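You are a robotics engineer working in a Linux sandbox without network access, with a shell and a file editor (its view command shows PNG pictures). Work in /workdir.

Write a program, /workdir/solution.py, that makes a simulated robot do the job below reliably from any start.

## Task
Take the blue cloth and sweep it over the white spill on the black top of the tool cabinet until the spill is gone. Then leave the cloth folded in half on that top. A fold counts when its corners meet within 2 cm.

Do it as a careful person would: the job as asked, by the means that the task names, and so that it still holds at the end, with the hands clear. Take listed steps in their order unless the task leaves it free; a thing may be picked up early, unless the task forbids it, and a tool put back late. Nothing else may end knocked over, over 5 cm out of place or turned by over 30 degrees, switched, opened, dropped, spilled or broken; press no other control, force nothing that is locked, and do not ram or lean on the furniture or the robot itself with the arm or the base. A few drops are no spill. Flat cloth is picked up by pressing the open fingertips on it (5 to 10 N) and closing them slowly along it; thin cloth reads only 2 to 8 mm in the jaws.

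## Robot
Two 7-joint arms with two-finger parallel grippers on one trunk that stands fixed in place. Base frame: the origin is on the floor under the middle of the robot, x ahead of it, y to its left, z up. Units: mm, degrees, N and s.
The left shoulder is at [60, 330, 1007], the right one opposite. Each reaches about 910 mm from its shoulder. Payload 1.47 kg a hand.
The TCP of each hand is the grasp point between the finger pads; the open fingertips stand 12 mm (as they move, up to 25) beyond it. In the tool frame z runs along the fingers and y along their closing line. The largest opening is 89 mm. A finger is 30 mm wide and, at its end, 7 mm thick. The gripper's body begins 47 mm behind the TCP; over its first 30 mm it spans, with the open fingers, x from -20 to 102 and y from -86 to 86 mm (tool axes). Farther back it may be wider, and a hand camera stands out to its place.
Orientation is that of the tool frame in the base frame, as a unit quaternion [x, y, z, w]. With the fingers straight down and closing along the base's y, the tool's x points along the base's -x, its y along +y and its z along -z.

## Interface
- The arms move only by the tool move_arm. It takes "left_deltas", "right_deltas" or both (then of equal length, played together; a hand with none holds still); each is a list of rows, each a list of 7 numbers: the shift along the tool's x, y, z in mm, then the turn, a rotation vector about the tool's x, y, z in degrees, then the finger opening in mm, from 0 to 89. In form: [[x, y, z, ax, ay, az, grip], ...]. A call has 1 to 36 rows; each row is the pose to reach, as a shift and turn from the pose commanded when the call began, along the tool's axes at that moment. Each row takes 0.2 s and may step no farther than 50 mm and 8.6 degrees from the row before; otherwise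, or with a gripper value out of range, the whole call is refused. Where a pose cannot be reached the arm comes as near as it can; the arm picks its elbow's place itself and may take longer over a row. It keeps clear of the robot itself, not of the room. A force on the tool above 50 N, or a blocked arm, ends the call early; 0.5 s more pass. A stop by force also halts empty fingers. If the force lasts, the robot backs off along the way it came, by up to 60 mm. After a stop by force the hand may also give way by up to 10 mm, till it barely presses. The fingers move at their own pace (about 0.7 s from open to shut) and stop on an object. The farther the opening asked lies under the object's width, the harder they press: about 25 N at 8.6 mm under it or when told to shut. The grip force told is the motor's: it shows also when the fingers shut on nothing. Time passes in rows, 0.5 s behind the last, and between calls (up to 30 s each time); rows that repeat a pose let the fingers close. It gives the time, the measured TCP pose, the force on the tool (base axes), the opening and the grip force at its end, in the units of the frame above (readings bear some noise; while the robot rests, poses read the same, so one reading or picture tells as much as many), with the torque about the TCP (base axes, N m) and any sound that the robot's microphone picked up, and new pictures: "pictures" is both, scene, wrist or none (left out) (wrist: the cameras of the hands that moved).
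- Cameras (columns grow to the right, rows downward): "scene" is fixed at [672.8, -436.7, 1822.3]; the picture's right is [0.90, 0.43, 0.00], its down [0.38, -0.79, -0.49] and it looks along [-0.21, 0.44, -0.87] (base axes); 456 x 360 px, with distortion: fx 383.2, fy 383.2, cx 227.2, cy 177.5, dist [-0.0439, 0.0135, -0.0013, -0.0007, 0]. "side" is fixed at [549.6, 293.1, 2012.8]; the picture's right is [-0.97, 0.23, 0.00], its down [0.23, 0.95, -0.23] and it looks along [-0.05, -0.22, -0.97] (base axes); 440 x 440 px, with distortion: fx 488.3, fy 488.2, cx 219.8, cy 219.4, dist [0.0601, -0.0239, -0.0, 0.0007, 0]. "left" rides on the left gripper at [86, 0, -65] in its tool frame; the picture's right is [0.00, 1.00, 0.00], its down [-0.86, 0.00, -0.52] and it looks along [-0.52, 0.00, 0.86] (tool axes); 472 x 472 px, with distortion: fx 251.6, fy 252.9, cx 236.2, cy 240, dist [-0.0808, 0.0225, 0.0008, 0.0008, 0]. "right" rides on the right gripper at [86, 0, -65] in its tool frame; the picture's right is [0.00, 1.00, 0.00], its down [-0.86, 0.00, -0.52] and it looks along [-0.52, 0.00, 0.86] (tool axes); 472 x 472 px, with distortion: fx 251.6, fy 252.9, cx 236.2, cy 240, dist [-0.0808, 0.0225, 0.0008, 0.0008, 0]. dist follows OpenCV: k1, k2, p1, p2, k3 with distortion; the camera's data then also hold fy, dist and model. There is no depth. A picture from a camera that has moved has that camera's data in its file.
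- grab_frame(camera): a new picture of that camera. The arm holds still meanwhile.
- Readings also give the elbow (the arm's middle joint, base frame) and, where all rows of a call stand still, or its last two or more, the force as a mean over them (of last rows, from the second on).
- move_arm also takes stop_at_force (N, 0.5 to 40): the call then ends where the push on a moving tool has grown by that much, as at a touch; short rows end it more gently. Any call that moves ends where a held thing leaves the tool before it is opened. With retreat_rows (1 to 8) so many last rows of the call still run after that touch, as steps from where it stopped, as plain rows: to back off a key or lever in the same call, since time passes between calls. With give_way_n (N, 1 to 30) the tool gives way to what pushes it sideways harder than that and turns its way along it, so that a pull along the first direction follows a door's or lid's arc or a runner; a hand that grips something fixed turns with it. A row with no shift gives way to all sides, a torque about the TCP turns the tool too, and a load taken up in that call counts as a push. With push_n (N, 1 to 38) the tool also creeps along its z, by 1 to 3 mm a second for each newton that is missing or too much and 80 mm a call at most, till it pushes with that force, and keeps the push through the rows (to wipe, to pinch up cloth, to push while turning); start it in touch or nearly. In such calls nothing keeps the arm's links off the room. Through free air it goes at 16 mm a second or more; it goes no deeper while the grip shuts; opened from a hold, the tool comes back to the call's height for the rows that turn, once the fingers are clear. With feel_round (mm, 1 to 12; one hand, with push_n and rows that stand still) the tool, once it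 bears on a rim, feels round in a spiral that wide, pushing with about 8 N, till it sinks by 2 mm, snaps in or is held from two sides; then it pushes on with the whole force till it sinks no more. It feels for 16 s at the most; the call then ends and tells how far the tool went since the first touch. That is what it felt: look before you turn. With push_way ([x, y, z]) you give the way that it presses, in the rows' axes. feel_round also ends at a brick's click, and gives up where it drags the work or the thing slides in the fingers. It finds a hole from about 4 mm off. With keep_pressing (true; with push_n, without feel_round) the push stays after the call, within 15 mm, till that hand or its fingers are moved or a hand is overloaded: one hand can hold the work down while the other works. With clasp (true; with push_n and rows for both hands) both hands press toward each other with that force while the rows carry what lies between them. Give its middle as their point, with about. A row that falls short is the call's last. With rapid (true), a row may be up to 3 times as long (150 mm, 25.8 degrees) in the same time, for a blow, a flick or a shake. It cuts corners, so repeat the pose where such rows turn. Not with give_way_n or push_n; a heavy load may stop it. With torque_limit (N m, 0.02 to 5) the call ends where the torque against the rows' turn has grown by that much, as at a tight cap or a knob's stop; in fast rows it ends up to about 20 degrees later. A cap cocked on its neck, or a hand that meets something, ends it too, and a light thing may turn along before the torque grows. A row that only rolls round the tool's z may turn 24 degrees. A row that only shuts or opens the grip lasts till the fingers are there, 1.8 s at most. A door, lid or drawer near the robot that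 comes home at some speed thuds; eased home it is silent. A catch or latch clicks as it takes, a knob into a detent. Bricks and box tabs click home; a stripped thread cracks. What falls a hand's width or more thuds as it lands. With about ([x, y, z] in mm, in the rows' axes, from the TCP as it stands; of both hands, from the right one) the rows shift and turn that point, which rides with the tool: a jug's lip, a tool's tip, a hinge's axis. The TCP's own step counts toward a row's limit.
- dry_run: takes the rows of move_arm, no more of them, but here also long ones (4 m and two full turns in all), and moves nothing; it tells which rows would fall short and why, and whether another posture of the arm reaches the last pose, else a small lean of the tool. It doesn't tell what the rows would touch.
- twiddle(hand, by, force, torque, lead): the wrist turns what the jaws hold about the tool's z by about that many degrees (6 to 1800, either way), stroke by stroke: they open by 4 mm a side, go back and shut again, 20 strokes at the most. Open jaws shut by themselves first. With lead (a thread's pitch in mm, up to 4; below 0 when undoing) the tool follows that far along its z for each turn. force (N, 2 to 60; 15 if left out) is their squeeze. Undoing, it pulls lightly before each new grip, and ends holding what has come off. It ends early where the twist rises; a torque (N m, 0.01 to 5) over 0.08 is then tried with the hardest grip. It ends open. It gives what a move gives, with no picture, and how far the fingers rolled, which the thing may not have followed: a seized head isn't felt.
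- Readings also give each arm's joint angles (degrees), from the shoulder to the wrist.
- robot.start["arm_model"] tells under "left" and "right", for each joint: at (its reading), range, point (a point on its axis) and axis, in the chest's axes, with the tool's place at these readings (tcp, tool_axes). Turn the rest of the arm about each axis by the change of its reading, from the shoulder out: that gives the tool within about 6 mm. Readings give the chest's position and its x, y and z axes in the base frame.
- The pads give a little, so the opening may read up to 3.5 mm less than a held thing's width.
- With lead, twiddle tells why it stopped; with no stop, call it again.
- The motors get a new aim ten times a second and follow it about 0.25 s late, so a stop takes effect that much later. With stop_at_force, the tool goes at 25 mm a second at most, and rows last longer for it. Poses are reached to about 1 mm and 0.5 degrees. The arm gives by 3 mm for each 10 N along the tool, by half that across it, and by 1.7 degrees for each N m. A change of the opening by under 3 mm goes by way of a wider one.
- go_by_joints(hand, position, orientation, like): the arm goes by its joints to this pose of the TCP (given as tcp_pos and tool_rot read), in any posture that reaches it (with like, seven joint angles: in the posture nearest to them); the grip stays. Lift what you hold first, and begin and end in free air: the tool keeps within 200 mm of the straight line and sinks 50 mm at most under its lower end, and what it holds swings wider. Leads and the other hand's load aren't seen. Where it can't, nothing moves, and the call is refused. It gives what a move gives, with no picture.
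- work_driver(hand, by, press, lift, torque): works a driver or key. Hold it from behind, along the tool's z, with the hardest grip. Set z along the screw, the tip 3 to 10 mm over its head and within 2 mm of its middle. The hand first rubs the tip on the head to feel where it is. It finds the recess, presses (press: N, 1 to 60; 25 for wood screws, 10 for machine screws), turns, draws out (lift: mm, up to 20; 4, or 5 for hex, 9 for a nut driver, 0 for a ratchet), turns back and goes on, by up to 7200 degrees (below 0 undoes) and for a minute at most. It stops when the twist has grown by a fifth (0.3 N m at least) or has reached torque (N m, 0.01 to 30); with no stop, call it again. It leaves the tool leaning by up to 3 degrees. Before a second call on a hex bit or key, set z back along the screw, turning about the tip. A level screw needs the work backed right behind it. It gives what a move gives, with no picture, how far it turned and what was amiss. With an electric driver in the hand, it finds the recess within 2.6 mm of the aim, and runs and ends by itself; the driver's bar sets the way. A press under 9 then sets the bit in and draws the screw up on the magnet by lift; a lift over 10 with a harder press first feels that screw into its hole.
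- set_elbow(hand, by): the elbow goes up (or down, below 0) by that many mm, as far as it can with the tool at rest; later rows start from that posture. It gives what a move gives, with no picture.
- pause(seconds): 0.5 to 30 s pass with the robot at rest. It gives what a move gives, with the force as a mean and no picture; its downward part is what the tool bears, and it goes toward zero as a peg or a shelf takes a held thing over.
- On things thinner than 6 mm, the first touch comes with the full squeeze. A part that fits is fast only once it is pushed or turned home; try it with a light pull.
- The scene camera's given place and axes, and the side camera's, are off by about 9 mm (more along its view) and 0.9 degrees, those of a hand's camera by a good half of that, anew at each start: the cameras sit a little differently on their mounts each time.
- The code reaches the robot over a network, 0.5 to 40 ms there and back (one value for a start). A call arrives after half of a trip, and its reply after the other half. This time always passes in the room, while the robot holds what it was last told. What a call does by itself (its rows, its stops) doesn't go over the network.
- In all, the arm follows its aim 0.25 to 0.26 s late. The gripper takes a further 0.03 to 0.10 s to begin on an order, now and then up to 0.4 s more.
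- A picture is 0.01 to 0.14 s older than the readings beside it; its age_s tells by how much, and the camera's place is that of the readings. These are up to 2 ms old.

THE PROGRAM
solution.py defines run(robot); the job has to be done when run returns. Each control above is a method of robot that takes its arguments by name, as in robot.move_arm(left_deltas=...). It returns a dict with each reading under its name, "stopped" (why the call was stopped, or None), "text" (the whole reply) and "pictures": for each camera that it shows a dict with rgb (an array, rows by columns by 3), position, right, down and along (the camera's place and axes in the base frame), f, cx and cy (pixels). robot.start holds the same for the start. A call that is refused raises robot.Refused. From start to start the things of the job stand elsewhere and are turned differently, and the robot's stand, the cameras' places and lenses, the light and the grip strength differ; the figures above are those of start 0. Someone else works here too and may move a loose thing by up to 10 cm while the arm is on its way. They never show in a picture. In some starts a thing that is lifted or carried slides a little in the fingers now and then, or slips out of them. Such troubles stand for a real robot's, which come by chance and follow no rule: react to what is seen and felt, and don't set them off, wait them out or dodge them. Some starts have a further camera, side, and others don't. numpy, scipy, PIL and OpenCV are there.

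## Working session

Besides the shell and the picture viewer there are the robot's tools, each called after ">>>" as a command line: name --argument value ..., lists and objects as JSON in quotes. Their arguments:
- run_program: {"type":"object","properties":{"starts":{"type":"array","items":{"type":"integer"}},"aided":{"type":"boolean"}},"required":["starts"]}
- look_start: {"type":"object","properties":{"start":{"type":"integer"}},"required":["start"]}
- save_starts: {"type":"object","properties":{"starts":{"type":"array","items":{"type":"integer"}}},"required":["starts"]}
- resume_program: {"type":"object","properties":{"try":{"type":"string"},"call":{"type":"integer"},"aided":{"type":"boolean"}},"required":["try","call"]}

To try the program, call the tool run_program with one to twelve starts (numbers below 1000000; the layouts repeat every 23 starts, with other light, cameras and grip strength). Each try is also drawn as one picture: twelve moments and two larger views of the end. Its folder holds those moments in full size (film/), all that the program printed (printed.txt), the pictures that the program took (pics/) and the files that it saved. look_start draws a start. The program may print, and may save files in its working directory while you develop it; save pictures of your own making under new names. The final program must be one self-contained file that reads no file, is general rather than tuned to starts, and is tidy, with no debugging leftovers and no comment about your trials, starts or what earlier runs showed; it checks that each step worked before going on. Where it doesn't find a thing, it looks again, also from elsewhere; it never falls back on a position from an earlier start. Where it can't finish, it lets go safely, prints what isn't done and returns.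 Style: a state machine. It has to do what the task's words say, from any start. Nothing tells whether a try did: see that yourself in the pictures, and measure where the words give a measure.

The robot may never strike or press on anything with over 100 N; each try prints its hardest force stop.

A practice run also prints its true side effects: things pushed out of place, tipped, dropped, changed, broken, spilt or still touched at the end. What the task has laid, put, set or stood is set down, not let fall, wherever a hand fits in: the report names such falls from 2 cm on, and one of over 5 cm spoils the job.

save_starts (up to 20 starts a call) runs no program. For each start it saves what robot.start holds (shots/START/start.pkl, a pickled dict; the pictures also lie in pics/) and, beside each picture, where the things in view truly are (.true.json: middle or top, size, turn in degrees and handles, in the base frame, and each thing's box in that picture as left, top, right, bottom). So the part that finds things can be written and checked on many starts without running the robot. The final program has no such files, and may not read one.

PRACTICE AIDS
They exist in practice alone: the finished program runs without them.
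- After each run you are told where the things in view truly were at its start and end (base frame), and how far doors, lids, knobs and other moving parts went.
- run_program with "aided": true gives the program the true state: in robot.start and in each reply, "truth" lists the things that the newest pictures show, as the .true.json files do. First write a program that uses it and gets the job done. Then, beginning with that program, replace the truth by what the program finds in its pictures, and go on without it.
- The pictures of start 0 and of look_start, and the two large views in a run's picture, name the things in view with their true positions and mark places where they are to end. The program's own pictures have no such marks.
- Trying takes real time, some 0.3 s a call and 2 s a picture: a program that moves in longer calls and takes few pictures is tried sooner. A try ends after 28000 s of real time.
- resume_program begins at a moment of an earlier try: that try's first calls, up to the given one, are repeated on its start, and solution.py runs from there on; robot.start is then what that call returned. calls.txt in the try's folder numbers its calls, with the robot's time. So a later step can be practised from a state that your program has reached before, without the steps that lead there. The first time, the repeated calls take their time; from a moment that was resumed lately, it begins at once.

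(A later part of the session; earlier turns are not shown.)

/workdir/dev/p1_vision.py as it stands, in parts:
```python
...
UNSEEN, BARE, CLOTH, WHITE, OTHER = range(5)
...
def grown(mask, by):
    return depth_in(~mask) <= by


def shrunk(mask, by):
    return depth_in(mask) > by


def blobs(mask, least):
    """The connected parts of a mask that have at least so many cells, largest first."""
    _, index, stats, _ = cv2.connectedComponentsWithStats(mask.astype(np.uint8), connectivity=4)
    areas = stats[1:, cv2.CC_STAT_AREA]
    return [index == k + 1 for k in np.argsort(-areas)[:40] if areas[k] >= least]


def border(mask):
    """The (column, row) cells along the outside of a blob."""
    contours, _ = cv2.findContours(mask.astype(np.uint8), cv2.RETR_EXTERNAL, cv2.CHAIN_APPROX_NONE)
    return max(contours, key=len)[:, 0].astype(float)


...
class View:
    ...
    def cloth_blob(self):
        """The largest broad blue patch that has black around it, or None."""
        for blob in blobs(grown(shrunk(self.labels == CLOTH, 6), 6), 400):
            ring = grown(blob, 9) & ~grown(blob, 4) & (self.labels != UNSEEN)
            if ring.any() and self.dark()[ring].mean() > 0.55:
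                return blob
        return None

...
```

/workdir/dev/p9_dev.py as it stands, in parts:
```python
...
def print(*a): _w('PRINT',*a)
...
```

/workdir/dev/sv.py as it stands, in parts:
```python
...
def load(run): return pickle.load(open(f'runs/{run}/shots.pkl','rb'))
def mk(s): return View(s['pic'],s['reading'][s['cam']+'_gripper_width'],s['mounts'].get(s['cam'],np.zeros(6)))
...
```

>>> run_program --starts '[1,2,3,5,7,10,11,12]' --aided true

```text
start 1: the program ran to its end; ended at 111 s after 66 calls; force stops 0; side effects: none; picture: runs/011_start1/film.png
truly, at the start (base frame, mm): blue wiping cloth middle [592.0, -17.0, 963.0], its own corners [[487.0, 92.0, 963.0], [482.0, -115.0, 963.0], [691.0, -122.0, 963.0], [696.0, 85.0, 964.0]], 100% lying open; tool cabinet top top [650.0, 170.0, 960.0], turned -90.0 degrees; red ink pad middle [534.0, 400.0, 967.0], turned -90.0 degrees; top tool cabinet drawer middle [551.0, 170.0, 872.0], slid to 0.0 (shut 0.0, open 375.0); ink pad lid middle [607.0, 400.0, 974.0], turned to 170.0 degrees (shut 0.0, open 170.0); spray bottle trigger middle [757.0, -16.0, 1185.0], turned to -0.0 degrees (shut 0.0, open 20.0); spray bottle middle [770.0, -50.0, 1095.0], turned -70.0 degrees
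truly, at the end (base frame, mm): blue wiping cloth middle [620.0, -2.0, 966.0], its own corners [[667.0, 105.0, 975.0], [678.0, -100.0, 976.0], [669.0, -103.0, 963.0], [663.0, 104.0, 964.0]], 52% lying open; tool cabinet top top [650.0, 170.0, 960.0], turned -90.0 degrees; spray bottle trigger middle [757.0, -16.0, 1185.0], turned to -0.0 degrees (shut 0.0, open 20.0); red ink pad middle [534.0, 400.0, 967.0], turned -90.0 degrees; spray bottle middle [770.0, -50.0, 1095.0], turned -70.0 degrees; ink pad lid middle [607.0, 400.0, 974.0], turned to 170.0 degrees (shut 0.0, open 170.0)
truly, parts that move: top tool cabinet drawer slides from 0 (shut) to 375 (open) mm: 0 at the start, 0 to 0 on the way, 0 at the end; ink pad lid turns from 0 (shut) to 170 (open) degrees: 170 at the start, 170 to 170 on the way, 170 at the end; spray bottle trigger turns from 0 (shut) to 20 (open) degrees: -0 at the start, -0 to -0 on the way, -0 at the end; second tool cabinet drawer slides from 0 (shut) to 375 (open) mm: 0 at the start, 0 to 0 on the way, 0 at the end; third tool cabinet drawer slides from 0 (shut) to 375 (open) mm: 0 at the start, 0 to 0 on the way, 0 at the end; fourth tool cabinet drawer slides from 0 (shut) to 375 (open) mm: 0 at the start, 0 to 0 on the way, 0 at the end

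start 2: the program ran to its end; ended at 110 s after 66 calls; force stops 0; side effects: none; picture: runs/011_start2/film.png
truly, at the start (base frame, mm): blue wiping cloth middle [592.0, -67.0, 963.0], its own corners [[487.0, 42.0, 963.0], [482.0, -166.0, 963.0], [691.0, -172.0, 963.0], [696.0, 35.0, 964.0]], 100% lying open; tool cabinet top top [650.0, 120.0, 960.0], turned -90.0 degrees; red ink pad middle [534.0, 350.0, 967.0], turned -90.0 degrees; top tool cabinet drawer middle [551.0, 120.0, 872.0], slid to 0.0 (shut 0.0, open 375.0); ink pad lid middle [607.0, 350.0, 974.0], turned to 170.0 degrees (shut 0.0, open 170.0); spray bottle trigger middle [757.0, -66.0, 1185.0], turned to -0.0 degrees (shut 0.0, open 20.0)
truly, at the end (base frame, mm): blue wiping cloth middle [613.0, -32.0, 966.0], its own corners [[665.0, 73.0, 974.0], [665.0, -132.0, 975.0], [660.0, -135.0, 963.0], [663.0, 72.0, 964.0]], 54% lying open; tool cabinet top top [650.0, 120.0, 960.0], turned -90.0 degrees; spray bottle trigger middle [757.0, -66.0, 1185.0], turned to -0.0 degrees (shut 0.0, open 20.0); red ink pad middle [534.0, 350.0, 967.0], turned -90.0 degrees; ink pad lid middle [607.0, 350.0, 974.0], turned to 170.0 degrees (shut 0.0, open 170.0); spray bottle middle [770.0, -100.0, 1095.0], turned -70.0 degrees
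truly, parts that move: top tool cabinet drawer slides from 0 (shut) to 375 (open) mm: 0 at the start, 0 to 0 on the way, 0 at the end; ink pad lid turns from 0 (shut) to 170 (open) degrees: 170 at the start, 170 to 170 on the way, 170 at the end; spray bottle trigger turns from 0 (shut) to 20 (open) degrees: -0 at the start, -0 to -0 on the way, -0 at the end; second tool cabinet drawer slides from 0 (shut) to 375 (open) mm: 0 at the start, 0 to 0 on the way, 0 at the end; third tool cabinet drawer slides from 0 (shut) to 375 (open) mm: 0 at the start, 0 to 0 on the way, 0 at the end

start 3: the program ran to its end; ended at 128 s after 67 calls; force stops 0; side effects: none; picture: runs/011_start3/film.png
truly, at the start (base frame, mm): blue wiping cloth middle [592.0, -17.0, 963.0], its own corners [[487.0, 92.0, 963.0], [482.0, -116.0, 963.0], [691.0, -122.0, 963.0], [696.0, 85.0, 964.0]], 100% lying open; tool cabinet top top [650.0, 170.0, 960.0], turned -90.0 degrees; red ink pad middle [534.0, 400.0, 967.0], turned -90.0 degrees; spray bottle trigger middle [757.0, -16.0, 1185.0], turned to -0.0 degrees (shut 0.0, open 20.0); ink pad lid middle [607.0, 400.0, 974.0], turned to 170.0 degrees (shut 0.0, open 170.0); top tool cabinet drawer middle [551.0, 170.0, 872.0], slid to 0.0 (shut 0.0, open 375.0); spray bottle middle [770.0, -50.0, 1095.0], turned -70.0 degrees
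truly, at the end (base frame, mm): blue wiping cloth middle [618.0, 4.0, 966.0], its own corners [[664.0, 110.0, 974.0], [673.0, -94.0, 975.0], [672.0, -95.0, 963.0], [661.0, 112.0, 964.0]], 52% lying open; tool cabinet top top [650.0, 170.0, 960.0], turned -90.0 degrees; spray bottle trigger middle [757.0, -16.0, 1185.0], turned to -0.0 degrees (shut 0.0, open 20.0); red ink pad middle [534.0, 400.0, 967.0], turned -90.0 degrees; spray bottle middle [770.0, -50.0, 1095.0], turned -70.0 degrees; ink pad lid middle [607.0, 400.0, 974.0], turned to 170.0 degrees (shut 0.0, open 170.0)
truly, parts that move: spray bottle trigger turns from 0 (shut) to 20 (open) degrees: -0 at the start, -0 to -0 on the way, -0 at the end; ink pad lid turns from 0 (shut) to 170 (open) degrees: 170 at the start, 170 to 170 on the way, 170 at the end; top tool cabinet drawer slides from 0 (shut) to 375 (open) mm: 0 at the start, 0 to 0 on the way, 0 at the end; second tool cabinet drawer slides from 0 (shut) to 375 (open) mm: 0 at the start, 0 to 0 on the way, 0 at the end; third tool cabinet drawer slides from 0 (shut) to 375 (open) mm: 0 at the start, 0 to 0 on the way, 0 at the end; fourth tool cabinet drawer slides from 0 (shut) to 375 (open) mm: 0 at the start, 0 to 0 on the way, 0 at the end

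start 5: the program ran to its end; ended at 108 s after 66 calls; force stops 0; side effects: none; picture: runs/011_start5/film.png
truly, at the start (base frame, mm): blue wiping cloth middle [592.0, -67.0, 963.0], its own corners [[487.0, 42.0, 963.0], [482.0, -166.0, 963.0], [691.0, -172.0, 963.0], [696.0, 35.0, 964.0]], 100% lying open; tool cabinet top top [650.0, 120.0, 960.0], turned -90.0 degrees; red ink pad middle [534.0, 350.0, 967.0], turned -90.0 degrees; top tool cabinet drawer middle [551.0, 120.0, 872.0], slid to 0.0 (shut 0.0, open 375.0); spray bottle trigger middle [757.0, -66.0, 1185.0], turned to -0.0 degrees (shut 0.0, open 20.0); ink pad lid middle [607.0, 350.0, 974.0], turned to 170.0 degrees (shut 0.0, open 170.0); spray bottle middle [770.0, -100.0, 1095.0], turned -70.0 degrees
truly, at the end (base frame, mm): blue wiping cloth middle [613.0, -14.0, 966.0], its own corners [[664.0, 92.0, 974.0], [669.0, -113.0, 975.0], [663.0, -113.0, 963.0], [654.0, 94.0, 964.0]], 52% lying open; tool cabinet top top [650.0, 120.0, 960.0], turned -90.0 degrees; spray bottle trigger middle [757.0, -66.0, 1185.0], turned to -0.0 degrees (shut 0.0, open 20.0); red ink pad middle [534.0, 350.0, 967.0], turned -90.0 degrees; ink pad lid middle [607.0, 350.0, 974.0], turned to 170.0 degrees (shut 0.0, open 170.0); spray bottle middle [770.0, -100.0, 1095.0], turned -70.0 degrees
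truly, parts that move: top tool cabinet drawer slides from 0 (shut) to 375 (open) mm: 0 at the start, 0 to 0 on the way, 0 at the end; spray bottle trigger turns from 0 (shut) to 20 (open) degrees: -0 at the start, -0 to -0 on the way, -0 at the end; ink pad lid turns from 0 (shut) to 170 (open) degrees: 170 at the start, 170 to 170 on the way, 170 at the end; second tool cabinet drawer slides from 0 (shut) to 375 (open) mm: 0 at the start, 0 to 0 on the way, 0 at the end; third tool cabinet drawer slides from 0 (shut) to 375 (open) mm: 0 at the start, 0 to 0 on the way, 0 at the end

start 7: the program ran to its end; ended at 108 s after 66 calls; force stops 0; side effects: none; picture: runs/011_start7/film.png
truly, at the start (base frame, mm): blue wiping cloth middle [592.0, -67.0, 963.0], its own corners [[487.0, 42.0, 963.0], [482.0, -166.0, 963.0], [691.0, -172.0, 963.0], [696.0, 35.0, 964.0]], 100% lying open; tool cabinet top top [650.0, 120.0, 960.0], turned -90.0 degrees; red ink pad middle [534.0, 350.0, 967.0], turned -90.0 degrees; ink pad lid middle [607.0, 350.0, 974.0], turned to 170.0 degrees (shut 0.0, open 170.0); spray bottle trigger middle [757.0, -66.0, 1185.0], turned to -0.0 degrees (shut 0.0, open 20.0); top tool cabinet drawer middle [551.0, 120.0, 872.0], slid to 0.0 (shut 0.0, open 375.0)
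truly, at the end (base frame, mm): blue wiping cloth middle [610.0, -18.0, 966.0], its own corners [[660.0, 86.0, 974.0], [663.0, -119.0, 973.0], [660.0, -119.0, 963.0], [658.0, 89.0, 964.0]], 52% lying open; tool cabinet top top [650.0, 120.0, 960.0], turned -90.0 degrees; spray bottle trigger middle [757.0, -66.0, 1185.0], turned to -0.0 degrees (shut 0.0, open 20.0); red ink pad middle [534.0, 350.0, 967.0], turned -90.0 degrees; ink pad lid middle [607.0, 350.0, 974.0], turned to 170.0 degrees (shut 0.0, open 170.0); spray bottle middle [770.0, -100.0, 1095.0], turned -70.0 degrees
truly, parts that move: ink pad lid turns from 0 (shut) to 170 (open) degrees: 170 at the start, 170 to 170 on the way, 170 at the end; spray bottle trigger turns from 0 (shut) to 20 (open) degrees: -0 at the start, -0 to -0 on the way, -0 at the end; top tool cabinet drawer slides from 0 (shut) to 375 (open) mm: 0 at the start, 0 to 0 on the way, 0 at the end; second tool cabinet drawer slides from 0 (shut) to 375 (open) mm: 0 at the start, 0 to 0 on the way, 0 at the end; third tool cabinet drawer slides from 0 (shut) to 375 (open) mm: 0 at the start, 0 to 0 on the way, 0 at the end; fourth tool cabinet drawer slides from 0 (shut) to 375 (open) mm: 0 at the start, 0 to 0 on the way, 0 at the end

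start 10: the program ran to its end; ended at 120 s after 67 calls; force stops 0; side effects: none; picture: runs/011_start10/film.png
truly, at the start (base frame, mm): blue wiping cloth middle [592.0, -67.0, 963.0], its own corners [[487.0, 42.0, 963.0], [482.0, -166.0, 963.0], [691.0, -172.0, 963.0], [696.0, 35.0, 964.0]], 100% lying open; tool cabinet top top [650.0, 120.0, 960.0], turned -90.0 degrees; red ink pad middle [534.0, 350.0, 967.0], turned -90.0 degrees; top tool cabinet drawer middle [551.0, 120.0, 872.0], slid to 0.0 (shut 0.0, open 375.0); ink pad lid middle [607.0, 350.0, 974.0], turned to 170.0 degrees (shut 0.0, open 170.0); spray bottle trigger middle [757.0, -66.0, 1185.0], turned to -0.0 degrees (shut 0.0, open 20.0)
truly, at the end (base frame, mm): blue wiping cloth middle [615.0, -3.0, 966.0], its own corners [[660.0, 104.0, 974.0], [670.0, -102.0, 976.0], [667.0, -104.0, 963.0], [663.0, 103.0, 964.0]], 53% lying open; tool cabinet top top [650.0, 120.0, 960.0], turned -90.0 degrees; spray bottle trigger middle [757.0, -66.0, 1185.0], turned to -0.0 degrees (shut 0.0, open 20.0); red ink pad middle [534.0, 350.0, 967.0], turned -90.0 degrees; ink pad lid middle [607.0, 350.0, 974.0], turned to 170.0 degrees (shut 0.0, open 170.0); spray bottle middle [770.0, -100.0, 1095.0], turned -70.0 degrees
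truly, parts that move: top tool cabinet drawer slides from 0 (shut) to 375 (open) mm: 0 at the start, 0 to 0 on the way, 0 at the end; ink pad lid turns from 0 (shut) to 170 (open) degrees: 170 at the start, 170 to 170 on the way, 170 at the end; spray bottle trigger turns from 0 (shut) to 20 (open) degrees: -0 at the start, -0 to -0 on the way, -0 at the end; second tool cabinet drawer slides from 0 (shut) to 375 (open) mm: 0 at the start, 0 to 0 on the way, 0 at the end; third tool cabinet drawer slides from 0 (shut) to 375 (open) mm: 0 at the start, 0 to 0 on the way, 0 at the end

start 11: the program ran to its end; ended at 105 s after 66 calls; force stops 0; side effects: none; picture: runs/011_start11/film.png
truly, at the start (base frame, mm): blue wiping cloth middle [592.0, -67.0, 963.0], its own corners [[487.0, 42.0, 963.0], [482.0, -165.0, 963.0], [691.0, -172.0, 963.0], [696.0, 35.0, 964.0]], 100% lying open; tool cabinet top top [650.0, 120.0, 960.0], turned -90.0 degrees; red ink pad middle [534.0, 350.0, 967.0], turned -90.0 degrees; top tool cabinet drawer middle [551.0, 120.0, 872.0], slid to 0.0 (shut 0.0, open 375.0); ink pad lid middle [607.0, 350.0, 974.0], turned to 170.0 degrees (shut 0.0, open 170.0); spray bottle trigger middle [757.0, -66.0, 1185.0], turned to -0.0 degrees (shut 0.0, open 20.0); second tool cabinet drawer middle [551.0, 120.0, 779.0], slid to 0.0 (shut 0.0, open 375.0); spray bottle middle [770.0, -100.0, 1095.0], turned -70.0 degrees; felt cleaning block middle [730.0, 285.0, 986.0], turned -90.0 degrees
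truly, at the end (base frame, mm): blue wiping cloth middle [618.0, -15.0, 966.0], its own corners [[665.0, 90.0, 975.0], [667.0, -116.0, 977.0], [668.0, -116.0, 963.0], [665.0, 91.0, 964.0]], 53% lying open; tool cabinet top top [650.0, 120.0, 960.0], turned -90.0 degrees; spray bottle trigger middle [757.0, -66.0, 1185.0], turned to -0.0 degrees (shut 0.0, open 20.0); red ink pad middle [534.0, 350.0, 967.0], turned -90.0 degrees; ink pad lid middle [607.0, 350.0, 974.0], turned to 170.0 degrees (shut 0.0, open 170.0); spray bottle middle [770.0, -100.0, 1095.0], turned -70.0 degrees
truly, parts that move: top tool cabinet drawer slides from 0 (shut) to 375 (open) mm: 0 at the start, 0 to 0 on the way, 0 at the end; ink pad lid turns from 0 (shut) to 170 (open) degrees: 170 at the start, 170 to 170 on the way, 170 at the end; spray bottle trigger turns from 0 (shut) to 20 (open) degrees: -0 at the start, -0 to -0 on the way, -0 at the end; second tool cabinet drawer slides from 0 (shut) to 375 (open) mm: 0 at the start, 0 to 0 on the way, 0 at the end; third tool cabinet drawer slides from 0 (shut) to 375 (open) mm: 0 at the start, 0 to 0 on the way, 0 at the end; fourth tool cabinet drawer slides from 0 (shut) to 375 (open) mm: 0 at the start, 0 to 0 on the way, 0 at the end

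start 12: the program ran to its end; ended at 116 s after 66 calls; force stops 0; side effects: none; picture: runs/011_start12/film.png
truly, at the start (base frame, mm): blue wiping cloth middle [542.0, -67.0, 963.0], its own corners [[437.0, 42.0, 963.0], [432.0, -165.0, 963.0], [641.0, -172.0, 963.0], [646.0, 35.0, 964.0]], 100% lying open; tool cabinet top top [600.0, 120.0, 960.0], turned -90.0 degrees; red ink pad middle [484.0, 350.0, 967.0], turned -90.0 degrees; spray bottle trigger middle [707.0, -66.0, 1185.0], turned to -0.0 degrees (shut 0.0, open 20.0); top tool cabinet drawer middle [501.0, 120.0, 872.0], slid to 0.0 (shut 0.0, open 375.0); ink pad lid middle [557.0, 350.0, 974.0], turned to 170.0 degrees (shut 0.0, open 170.0); felt cleaning block middle [680.0, 223.0, 986.0], turned -90.0 degrees; spray bottle middle [720.0, -100.0, 1095.0], turned -70.0 degrees
truly, at the end (base frame, mm): blue wiping cloth middle [556.0, -9.0, 966.0], its own corners [[604.0, 98.0, 974.0], [609.0, -108.0, 978.0], [606.0, -110.0, 963.0], [602.0, 97.0, 964.0]], 53% lying open; tool cabinet top top [600.0, 120.0, 960.0], turned -90.0 degrees; spray bottle trigger middle [707.0, -66.0, 1185.0], turned to -0.0 degrees (shut 0.0, open 20.0); red ink pad middle [484.0, 350.0, 967.0], turned -90.0 degrees; spray bottle middle [720.0, -100.0, 1095.0], turned -70.0 degrees; ink pad lid middle [557.0, 350.0, 974.0], turned to 170.0 degrees (shut 0.0, open 170.0); felt cleaning block middle [680.0, 223.0, 986.0], turned -90.0 degrees
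truly, parts that move: spray bottle trigger turns from 0 (shut) to 20 (open) degrees: -0 at the start, -0 to -0 on the way, -0 at the end; top tool cabinet drawer slides from 0 (shut) to 375 (open) mm: 0 at the start, 0 to 0 on the way, 0 at the end; ink pad lid turns from 0 (shut) to 170 (open) degrees: 170 at the start, 170 to 170 on the way, 170 at the end; second tool cabinet drawer slides from 0 (shut) to 375 (open) mm: 0 at the start, 0 to 0 on the way, 0 at the end
```

```bash
cd /workdir; python3 dev/ls.py 011; python3 dev/fw.py 011
```

```text
011_start1 ['PARAM 18 36'] fin gau sur tak wip sur ins fol ins fin 
    gaps [[4, 1, 11], [9, 3, 13]] [11.7, 16.1] ['111.2'] sides [211. 113. 196. 108.] area 22917 ang 4.0 [98, 111, 111, 110] spill PRINT Done: 
011_start2 ['PARAM 22 36'] fin gau sur tak wip sur ins fol ins fin 
    gaps [[2, 1, 10], [5, 3, 12]] [10.2, 13.3] ['109.7'] sides [215. 110. 204. 108.] area 23183 ang 1.0 [97, 106, 109, 103] spill PRINT Done: 
011_start3 ['PARAM 26 36'] fin gau sur tak wip sur ins fol ins fin 
    gaps [[3, -2, 10], [1, 1, 12]] [10.6, 12.1] ['128.2'] sides [207. 110. 202. 108.] area 22774 ang 3.2 [101, 114, 109, 113] spill PRINT Done: 
011_start5 ['PARAM 30 36'] fin gau sur tak wip sur ins fol ins fin 
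    gaps [[10, -2, 10], [6, 0, 12]] [14.3, 13.4] ['107.7'] sides [210. 111. 202. 111.] area 23016 ang 2.6 [101, 108, 102, 107] spill PRINT Done: 
011_start7 ['PARAM 22 44'] fin gau sur tak wip sur ins fol ins fin 
    gaps [[2, -3, 10], [3, 0, 10]] [10.6, 10.4] ['107.6'] sides [209. 112. 200. 110.] area 22837 ang 1.0 [97, 110, 95, 113] spill PRINT Done: 
011_start10 ['PARAM 26 44'] fin gau sur tak wip sur ins fol ins fin 
    gaps [[-3, 1, 10], [3, 2, 13]] [10.5, 13.5] ['120.0'] sides [213. 109. 204. 103.] area 22896 ang 2.7 [102, 109, 116, 98] spill PRINT Done: 
011_start11 ['PARAM 24 32'] fin gau sur tak wip sur ins fol ins fin 
    gaps [[0, -1, 11], [-1, 0, 14]] [11.0, 14.0] ['105.1'] sides [211. 109. 202. 108.] area 22898 ang 1.6 [99, 110, 107, 111] spill PRINT Done: 
011_start12 ['PARAM 28 32'] fin gau sur tak wip sur ins fol ins fin 
    gaps [[2, 1, 10], [3, 2, 15]] [10.2, 15.4] ['116.3'] sides [213. 109. 201. 108.] area 22754 ang 2.4 [97, 104, 114, 99] spill PRINT Done: 
011_start1 ['PARAM 18 36'] left z 52 w 3.8 W 101.4 tip-fold 43.5 gap 4.0 11.0 gap+2W 206.9 lead 65.6
011_start1 ['PARAM 18 36'] right z 50 w 3.6 W 102.0 tip-fold 45.1 gap 9.1 13.0 gap+2W 213.0 lead 66.8
011_start1 ['PARAM 18 36'] left z 15 w 3.8 W 98.8 tip-fold 77.7 gap 4.0 11.0 gap+2W 201.5 lead 24.8
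011_start1 ['PARAM 18 36'] right z 17 w 3.6 W 100.1 tip-fold 79.6 gap 9.1 13.0 gap+2W 209.2 lead 27.9
011_start2 ['PARAM 22 36'] left z 51 w 3.8 W 102.9 tip-fold 47.2 gap 2.0 10.0 gap+2W 207.8 lead 56.5
011_start2 ['PARAM 22 36'] right z 51 w 5.3 W 105.5 tip-fold 49.7 gap 5.0 12.0 gap+2W 215.9 lead 61.5
011_start2 ['PARAM 22 36'] left z 19 w 3.8 W 102.8 tip-fold 78.6 gap 2.0 10.0 gap+2W 207.5 lead 25.4
011_start2 ['PARAM 22 36'] right z 18 w 5.3 W 105.2 tip-fold 82.7 gap 5.0 12.0 gap+2W 215.4 lead 28.3
011_start3 ['PARAM 26 36'] left z 54 w 4.6 W 100.6 tip-fold 50.8 gap 2.9 10.0 gap+2W 204.1 lead 52.6
011_start3 ['PARAM 26 36'] right z 50 w 3.9 W 104.9 tip-fold 53.9 gap 1.1 12.0 gap+2W 210.9 lead 53.5
011_start3 ['PARAM 26 36'] left z 16 w 4.0 W 100.5 tip-fold 70.1 gap 2.9 10.0 gap+2W 203.9 lead 33.1
011_start3 ['PARAM 26 36'] right z 18 w 3.9 W 104.1 tip-fold 75.4 gap 1.1 12.0 gap+2W 209.3 lead 31.7
011_start5 ['PARAM 30 36'] left z 52 w 4.4 W 97.5 tip-fold 49.2 gap 9.9 10.0 gap+2W 204.9 lead 58.0
011_start5 ['PARAM 30 36'] right z 51 w 4.4 W 101.1 tip-fold 53.2 gap 6.0 12.0 gap+2W 208.3 lead 53.7
011_start5 ['PARAM 30 36'] left z 17 w 4.4 W 98.3 tip-fold 62.4 gap 9.9 10.0 gap+2W 206.4 lead 46.0
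011_start5 ['PARAM 30 36'] right z 17 w 4.4 W 100.7 tip-fold 65.5 gap 6.0 12.0 gap+2W 207.5 lead 42.0
011_start7 ['PARAM 22 44'] left z 50 w 4.2 W 102.7 tip-fold 49.7 gap 2.0 10.0 gap+2W 207.3 lead 55.0
011_start7 ['PARAM 22 44'] right z 50 w 4.0 W 98.7 tip-fold 46.7 gap 3.0 10.0 gap+2W 200.4 lead 54.3
011_start7 ['PARAM 22 44'] left z 18 w 4.2 W 101.0 tip-fold 77.4 gap 2.0 10.0 gap+2W 204.0 lead 25.8
011_start7 ['PARAM 22 44'] right z 17 w 4.0 W 104.9 tip-fold 80.9 gap 3.0 10.0 gap+2W 212.9 lead 26.9
011_start10 ['PARAM 26 44'] left z 51 w 4.1 W 104.6 tip-fold 50.1 gap -3.0 10.0 gap+2W 206.3 lead 51.7
011_start10 ['PARAM 26 44'] right z 50 w 3.9 W 100.8 tip-fold 45.7 gap 3.0 13.0 gap+2W 204.6 lead 56.1
011_start10 ['PARAM 26 44'] left z 16 w 4.1 W 105.1 tip-fold 73.9 gap -3.0 10.0 gap+2W 207.2 lead 28.0
011_start10 ['PARAM 26 44'] right z 17 w 3.9 W 105.4 tip-fold 75.2 gap 3.0 13.0 gap+2W 213.9 lead 31.6
011_start11 ['PARAM 24 32'] left z 52 w 4.4 W 102.8 tip-fold 48.5 gap -0.0 11.0 gap+2W 205.6 lead 54.5
011_start11 ['PARAM 24 32'] right z 52 w 3.7 W 101.1 tip-fold 48.9 gap -1.0 14.0 gap+2W 201.2 lead 51.5
011_start11 ['PARAM 24 32'] left z 17 w 4.4 W 103.3 tip-fold 77.7 gap -0.0 11.0 gap+2W 206.6 lead 26.0
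011_start11 ['PARAM 24 32'] right z 16 w 3.7 W 105.2 tip-fold 78.5 gap -1.0 14.0 gap+2W 209.4 lead 26.1
011_start12 ['PARAM 28 32'] left z 52 w 6.6 W 101.6 tip-fold 51.8 gap 2.0 10.0 gap+2W 205.3 lead 52.3
011_start12 ['PARAM 28 32'] right z 51 w 6.0 W 102.3 tip-fold 52.8 gap 3.0 15.0 gap+2W 207.6 lead 53.4
011_start12 ['PARAM 28 32'] left z 17 w 6.6 W 101.8 tip-fold 69.4 gap 2.0 10.0 gap+2W 205.7 lead 34.7
011_start12 ['PARAM 28 32'] right z 17 w 6.0 W 102.9 tip-fold 69.3 gap 3.0 15.0 gap+2W 208.8 lead 36.8
```

```bash
cd /workdir; cat > dev/t5.py <<'E'
import sys,glob,re; sys.path.insert(0,'dev')
from sv import *
for pre in sys.argv[1:]:
 for f in sorted(glob.glob(f'runs/{pre}_*/shots.pkl')):
    run=f.split('/')[1]; d=load(run); A=[];B=[]
    for s in d['shots']:
        v=mk(s); rgb=cv2.GaussianBlur(np.asarray(s['pic']['rgb'],np.float32),(0,0),1)
        bl=blobs(v.labels==CLOTH,400)
        if s['reading'][s['cam']+'_tcp_pos'][2]>1250: bl=[v.cloth_blob()]
        m=cv2.fillPoly(np.zeros((472,472),np.uint8),[border(bl[0]).astype(np.int32)],1)>0
        r,g,b=rgb[shrunk(m,3)].T; A.append([np.percentile(r/b,99.5),np.percentile(g-r,.5),np.percentile(b-r,.5),np.percentile(b-g,.5),np.percentile(g,.5),np.percentile(b,99)])
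        ring=grown(m,30)&~grown(m,6)&(v.labels!=UNSEEN)
        if ring.sum()>500: r,g,b=rgb[ring].T; B.append([np.percentile(b-r,60),np.percentile(g-r,60),np.percentile(g,60)])
    A=np.array(A);print(run,'cloth max r/b %.2f  min g-r %d b-r %d b-g %d g %d max b %d'%(A[:,0].max(),*A[:,1:5].min(0),A[:,5].max()),' top max b-r,g-r,g',np.max(B,0).round())
E
python3 dev/t5.py 008 011; python3 dev/t5.py 010 | grep -E 'start(4|9) '
```

```text
008_start17 cloth max r/b 0.51  min g-r 64 b-r 102 b-g 37 g 105 max b 254  top max b-r,g-r,g [15.  7. 49.]
008_start6 cloth max r/b 0.60  min g-r 49 b-r 71 b-g 21 g 69 max b 240  top max b-r,g-r,g [ 4.  3. 66.]
011_start1 cloth max r/b 0.62  min g-r 52 b-r 76 b-g 24 g 60 max b 254  top max b-r,g-r,g [ 4.  2. 83.]
011_start10 cloth max r/b 0.68  min g-r 52 b-r 81 b-g 25 g 79 max b 254  top max b-r,g-r,g [ 6.  4. 84.]
011_start11 cloth max r/b 0.62  min g-r 48 b-r 71 b-g 22 g 65 max b 254  top max b-r,g-r,g [ 3.  2. 68.]
011_start12 cloth max r/b 0.67  min g-r 44 b-r 63 b-g 16 g 74 max b 250  top max b-r,g-r,g [ 7.  4. 87.]
011_start2 cloth max r/b 0.62  min g-r 53 b-r 79 b-g 25 g 66 max b 254  top max b-r,g-r,g [19. 11. 66.]
011_start3 cloth max r/b 0.55  min g-r 49 b-r 72 b-g 23 g 65 max b 254  top max b-r,g-r,g [10.  7. 63.]
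011_start5 cloth max r/b 0.55  min g-r 38 b-r 55 b-g 17 g 43 max b 250  top max b-r,g-r,g [ 6.  3. 65.]
011_start7 cloth max r/b 0.55  min g-r 53 b-r 78 b-g 21 g 67 max b 245  top max b-r,g-r,g [11.  7. 64.]
010_start4 cloth max r/b 0.67  min g-r 45 b-r 76 b-g 19 g 69 max b 254  top max b-r,g-r,g [ 6.  3. 85.]
010_start9 cloth max r/b 0.65  min g-r 50 b-r 87 b-g 22 g 78 max b 254  top max b-r,g-r,g [17. 10. 82.]
```

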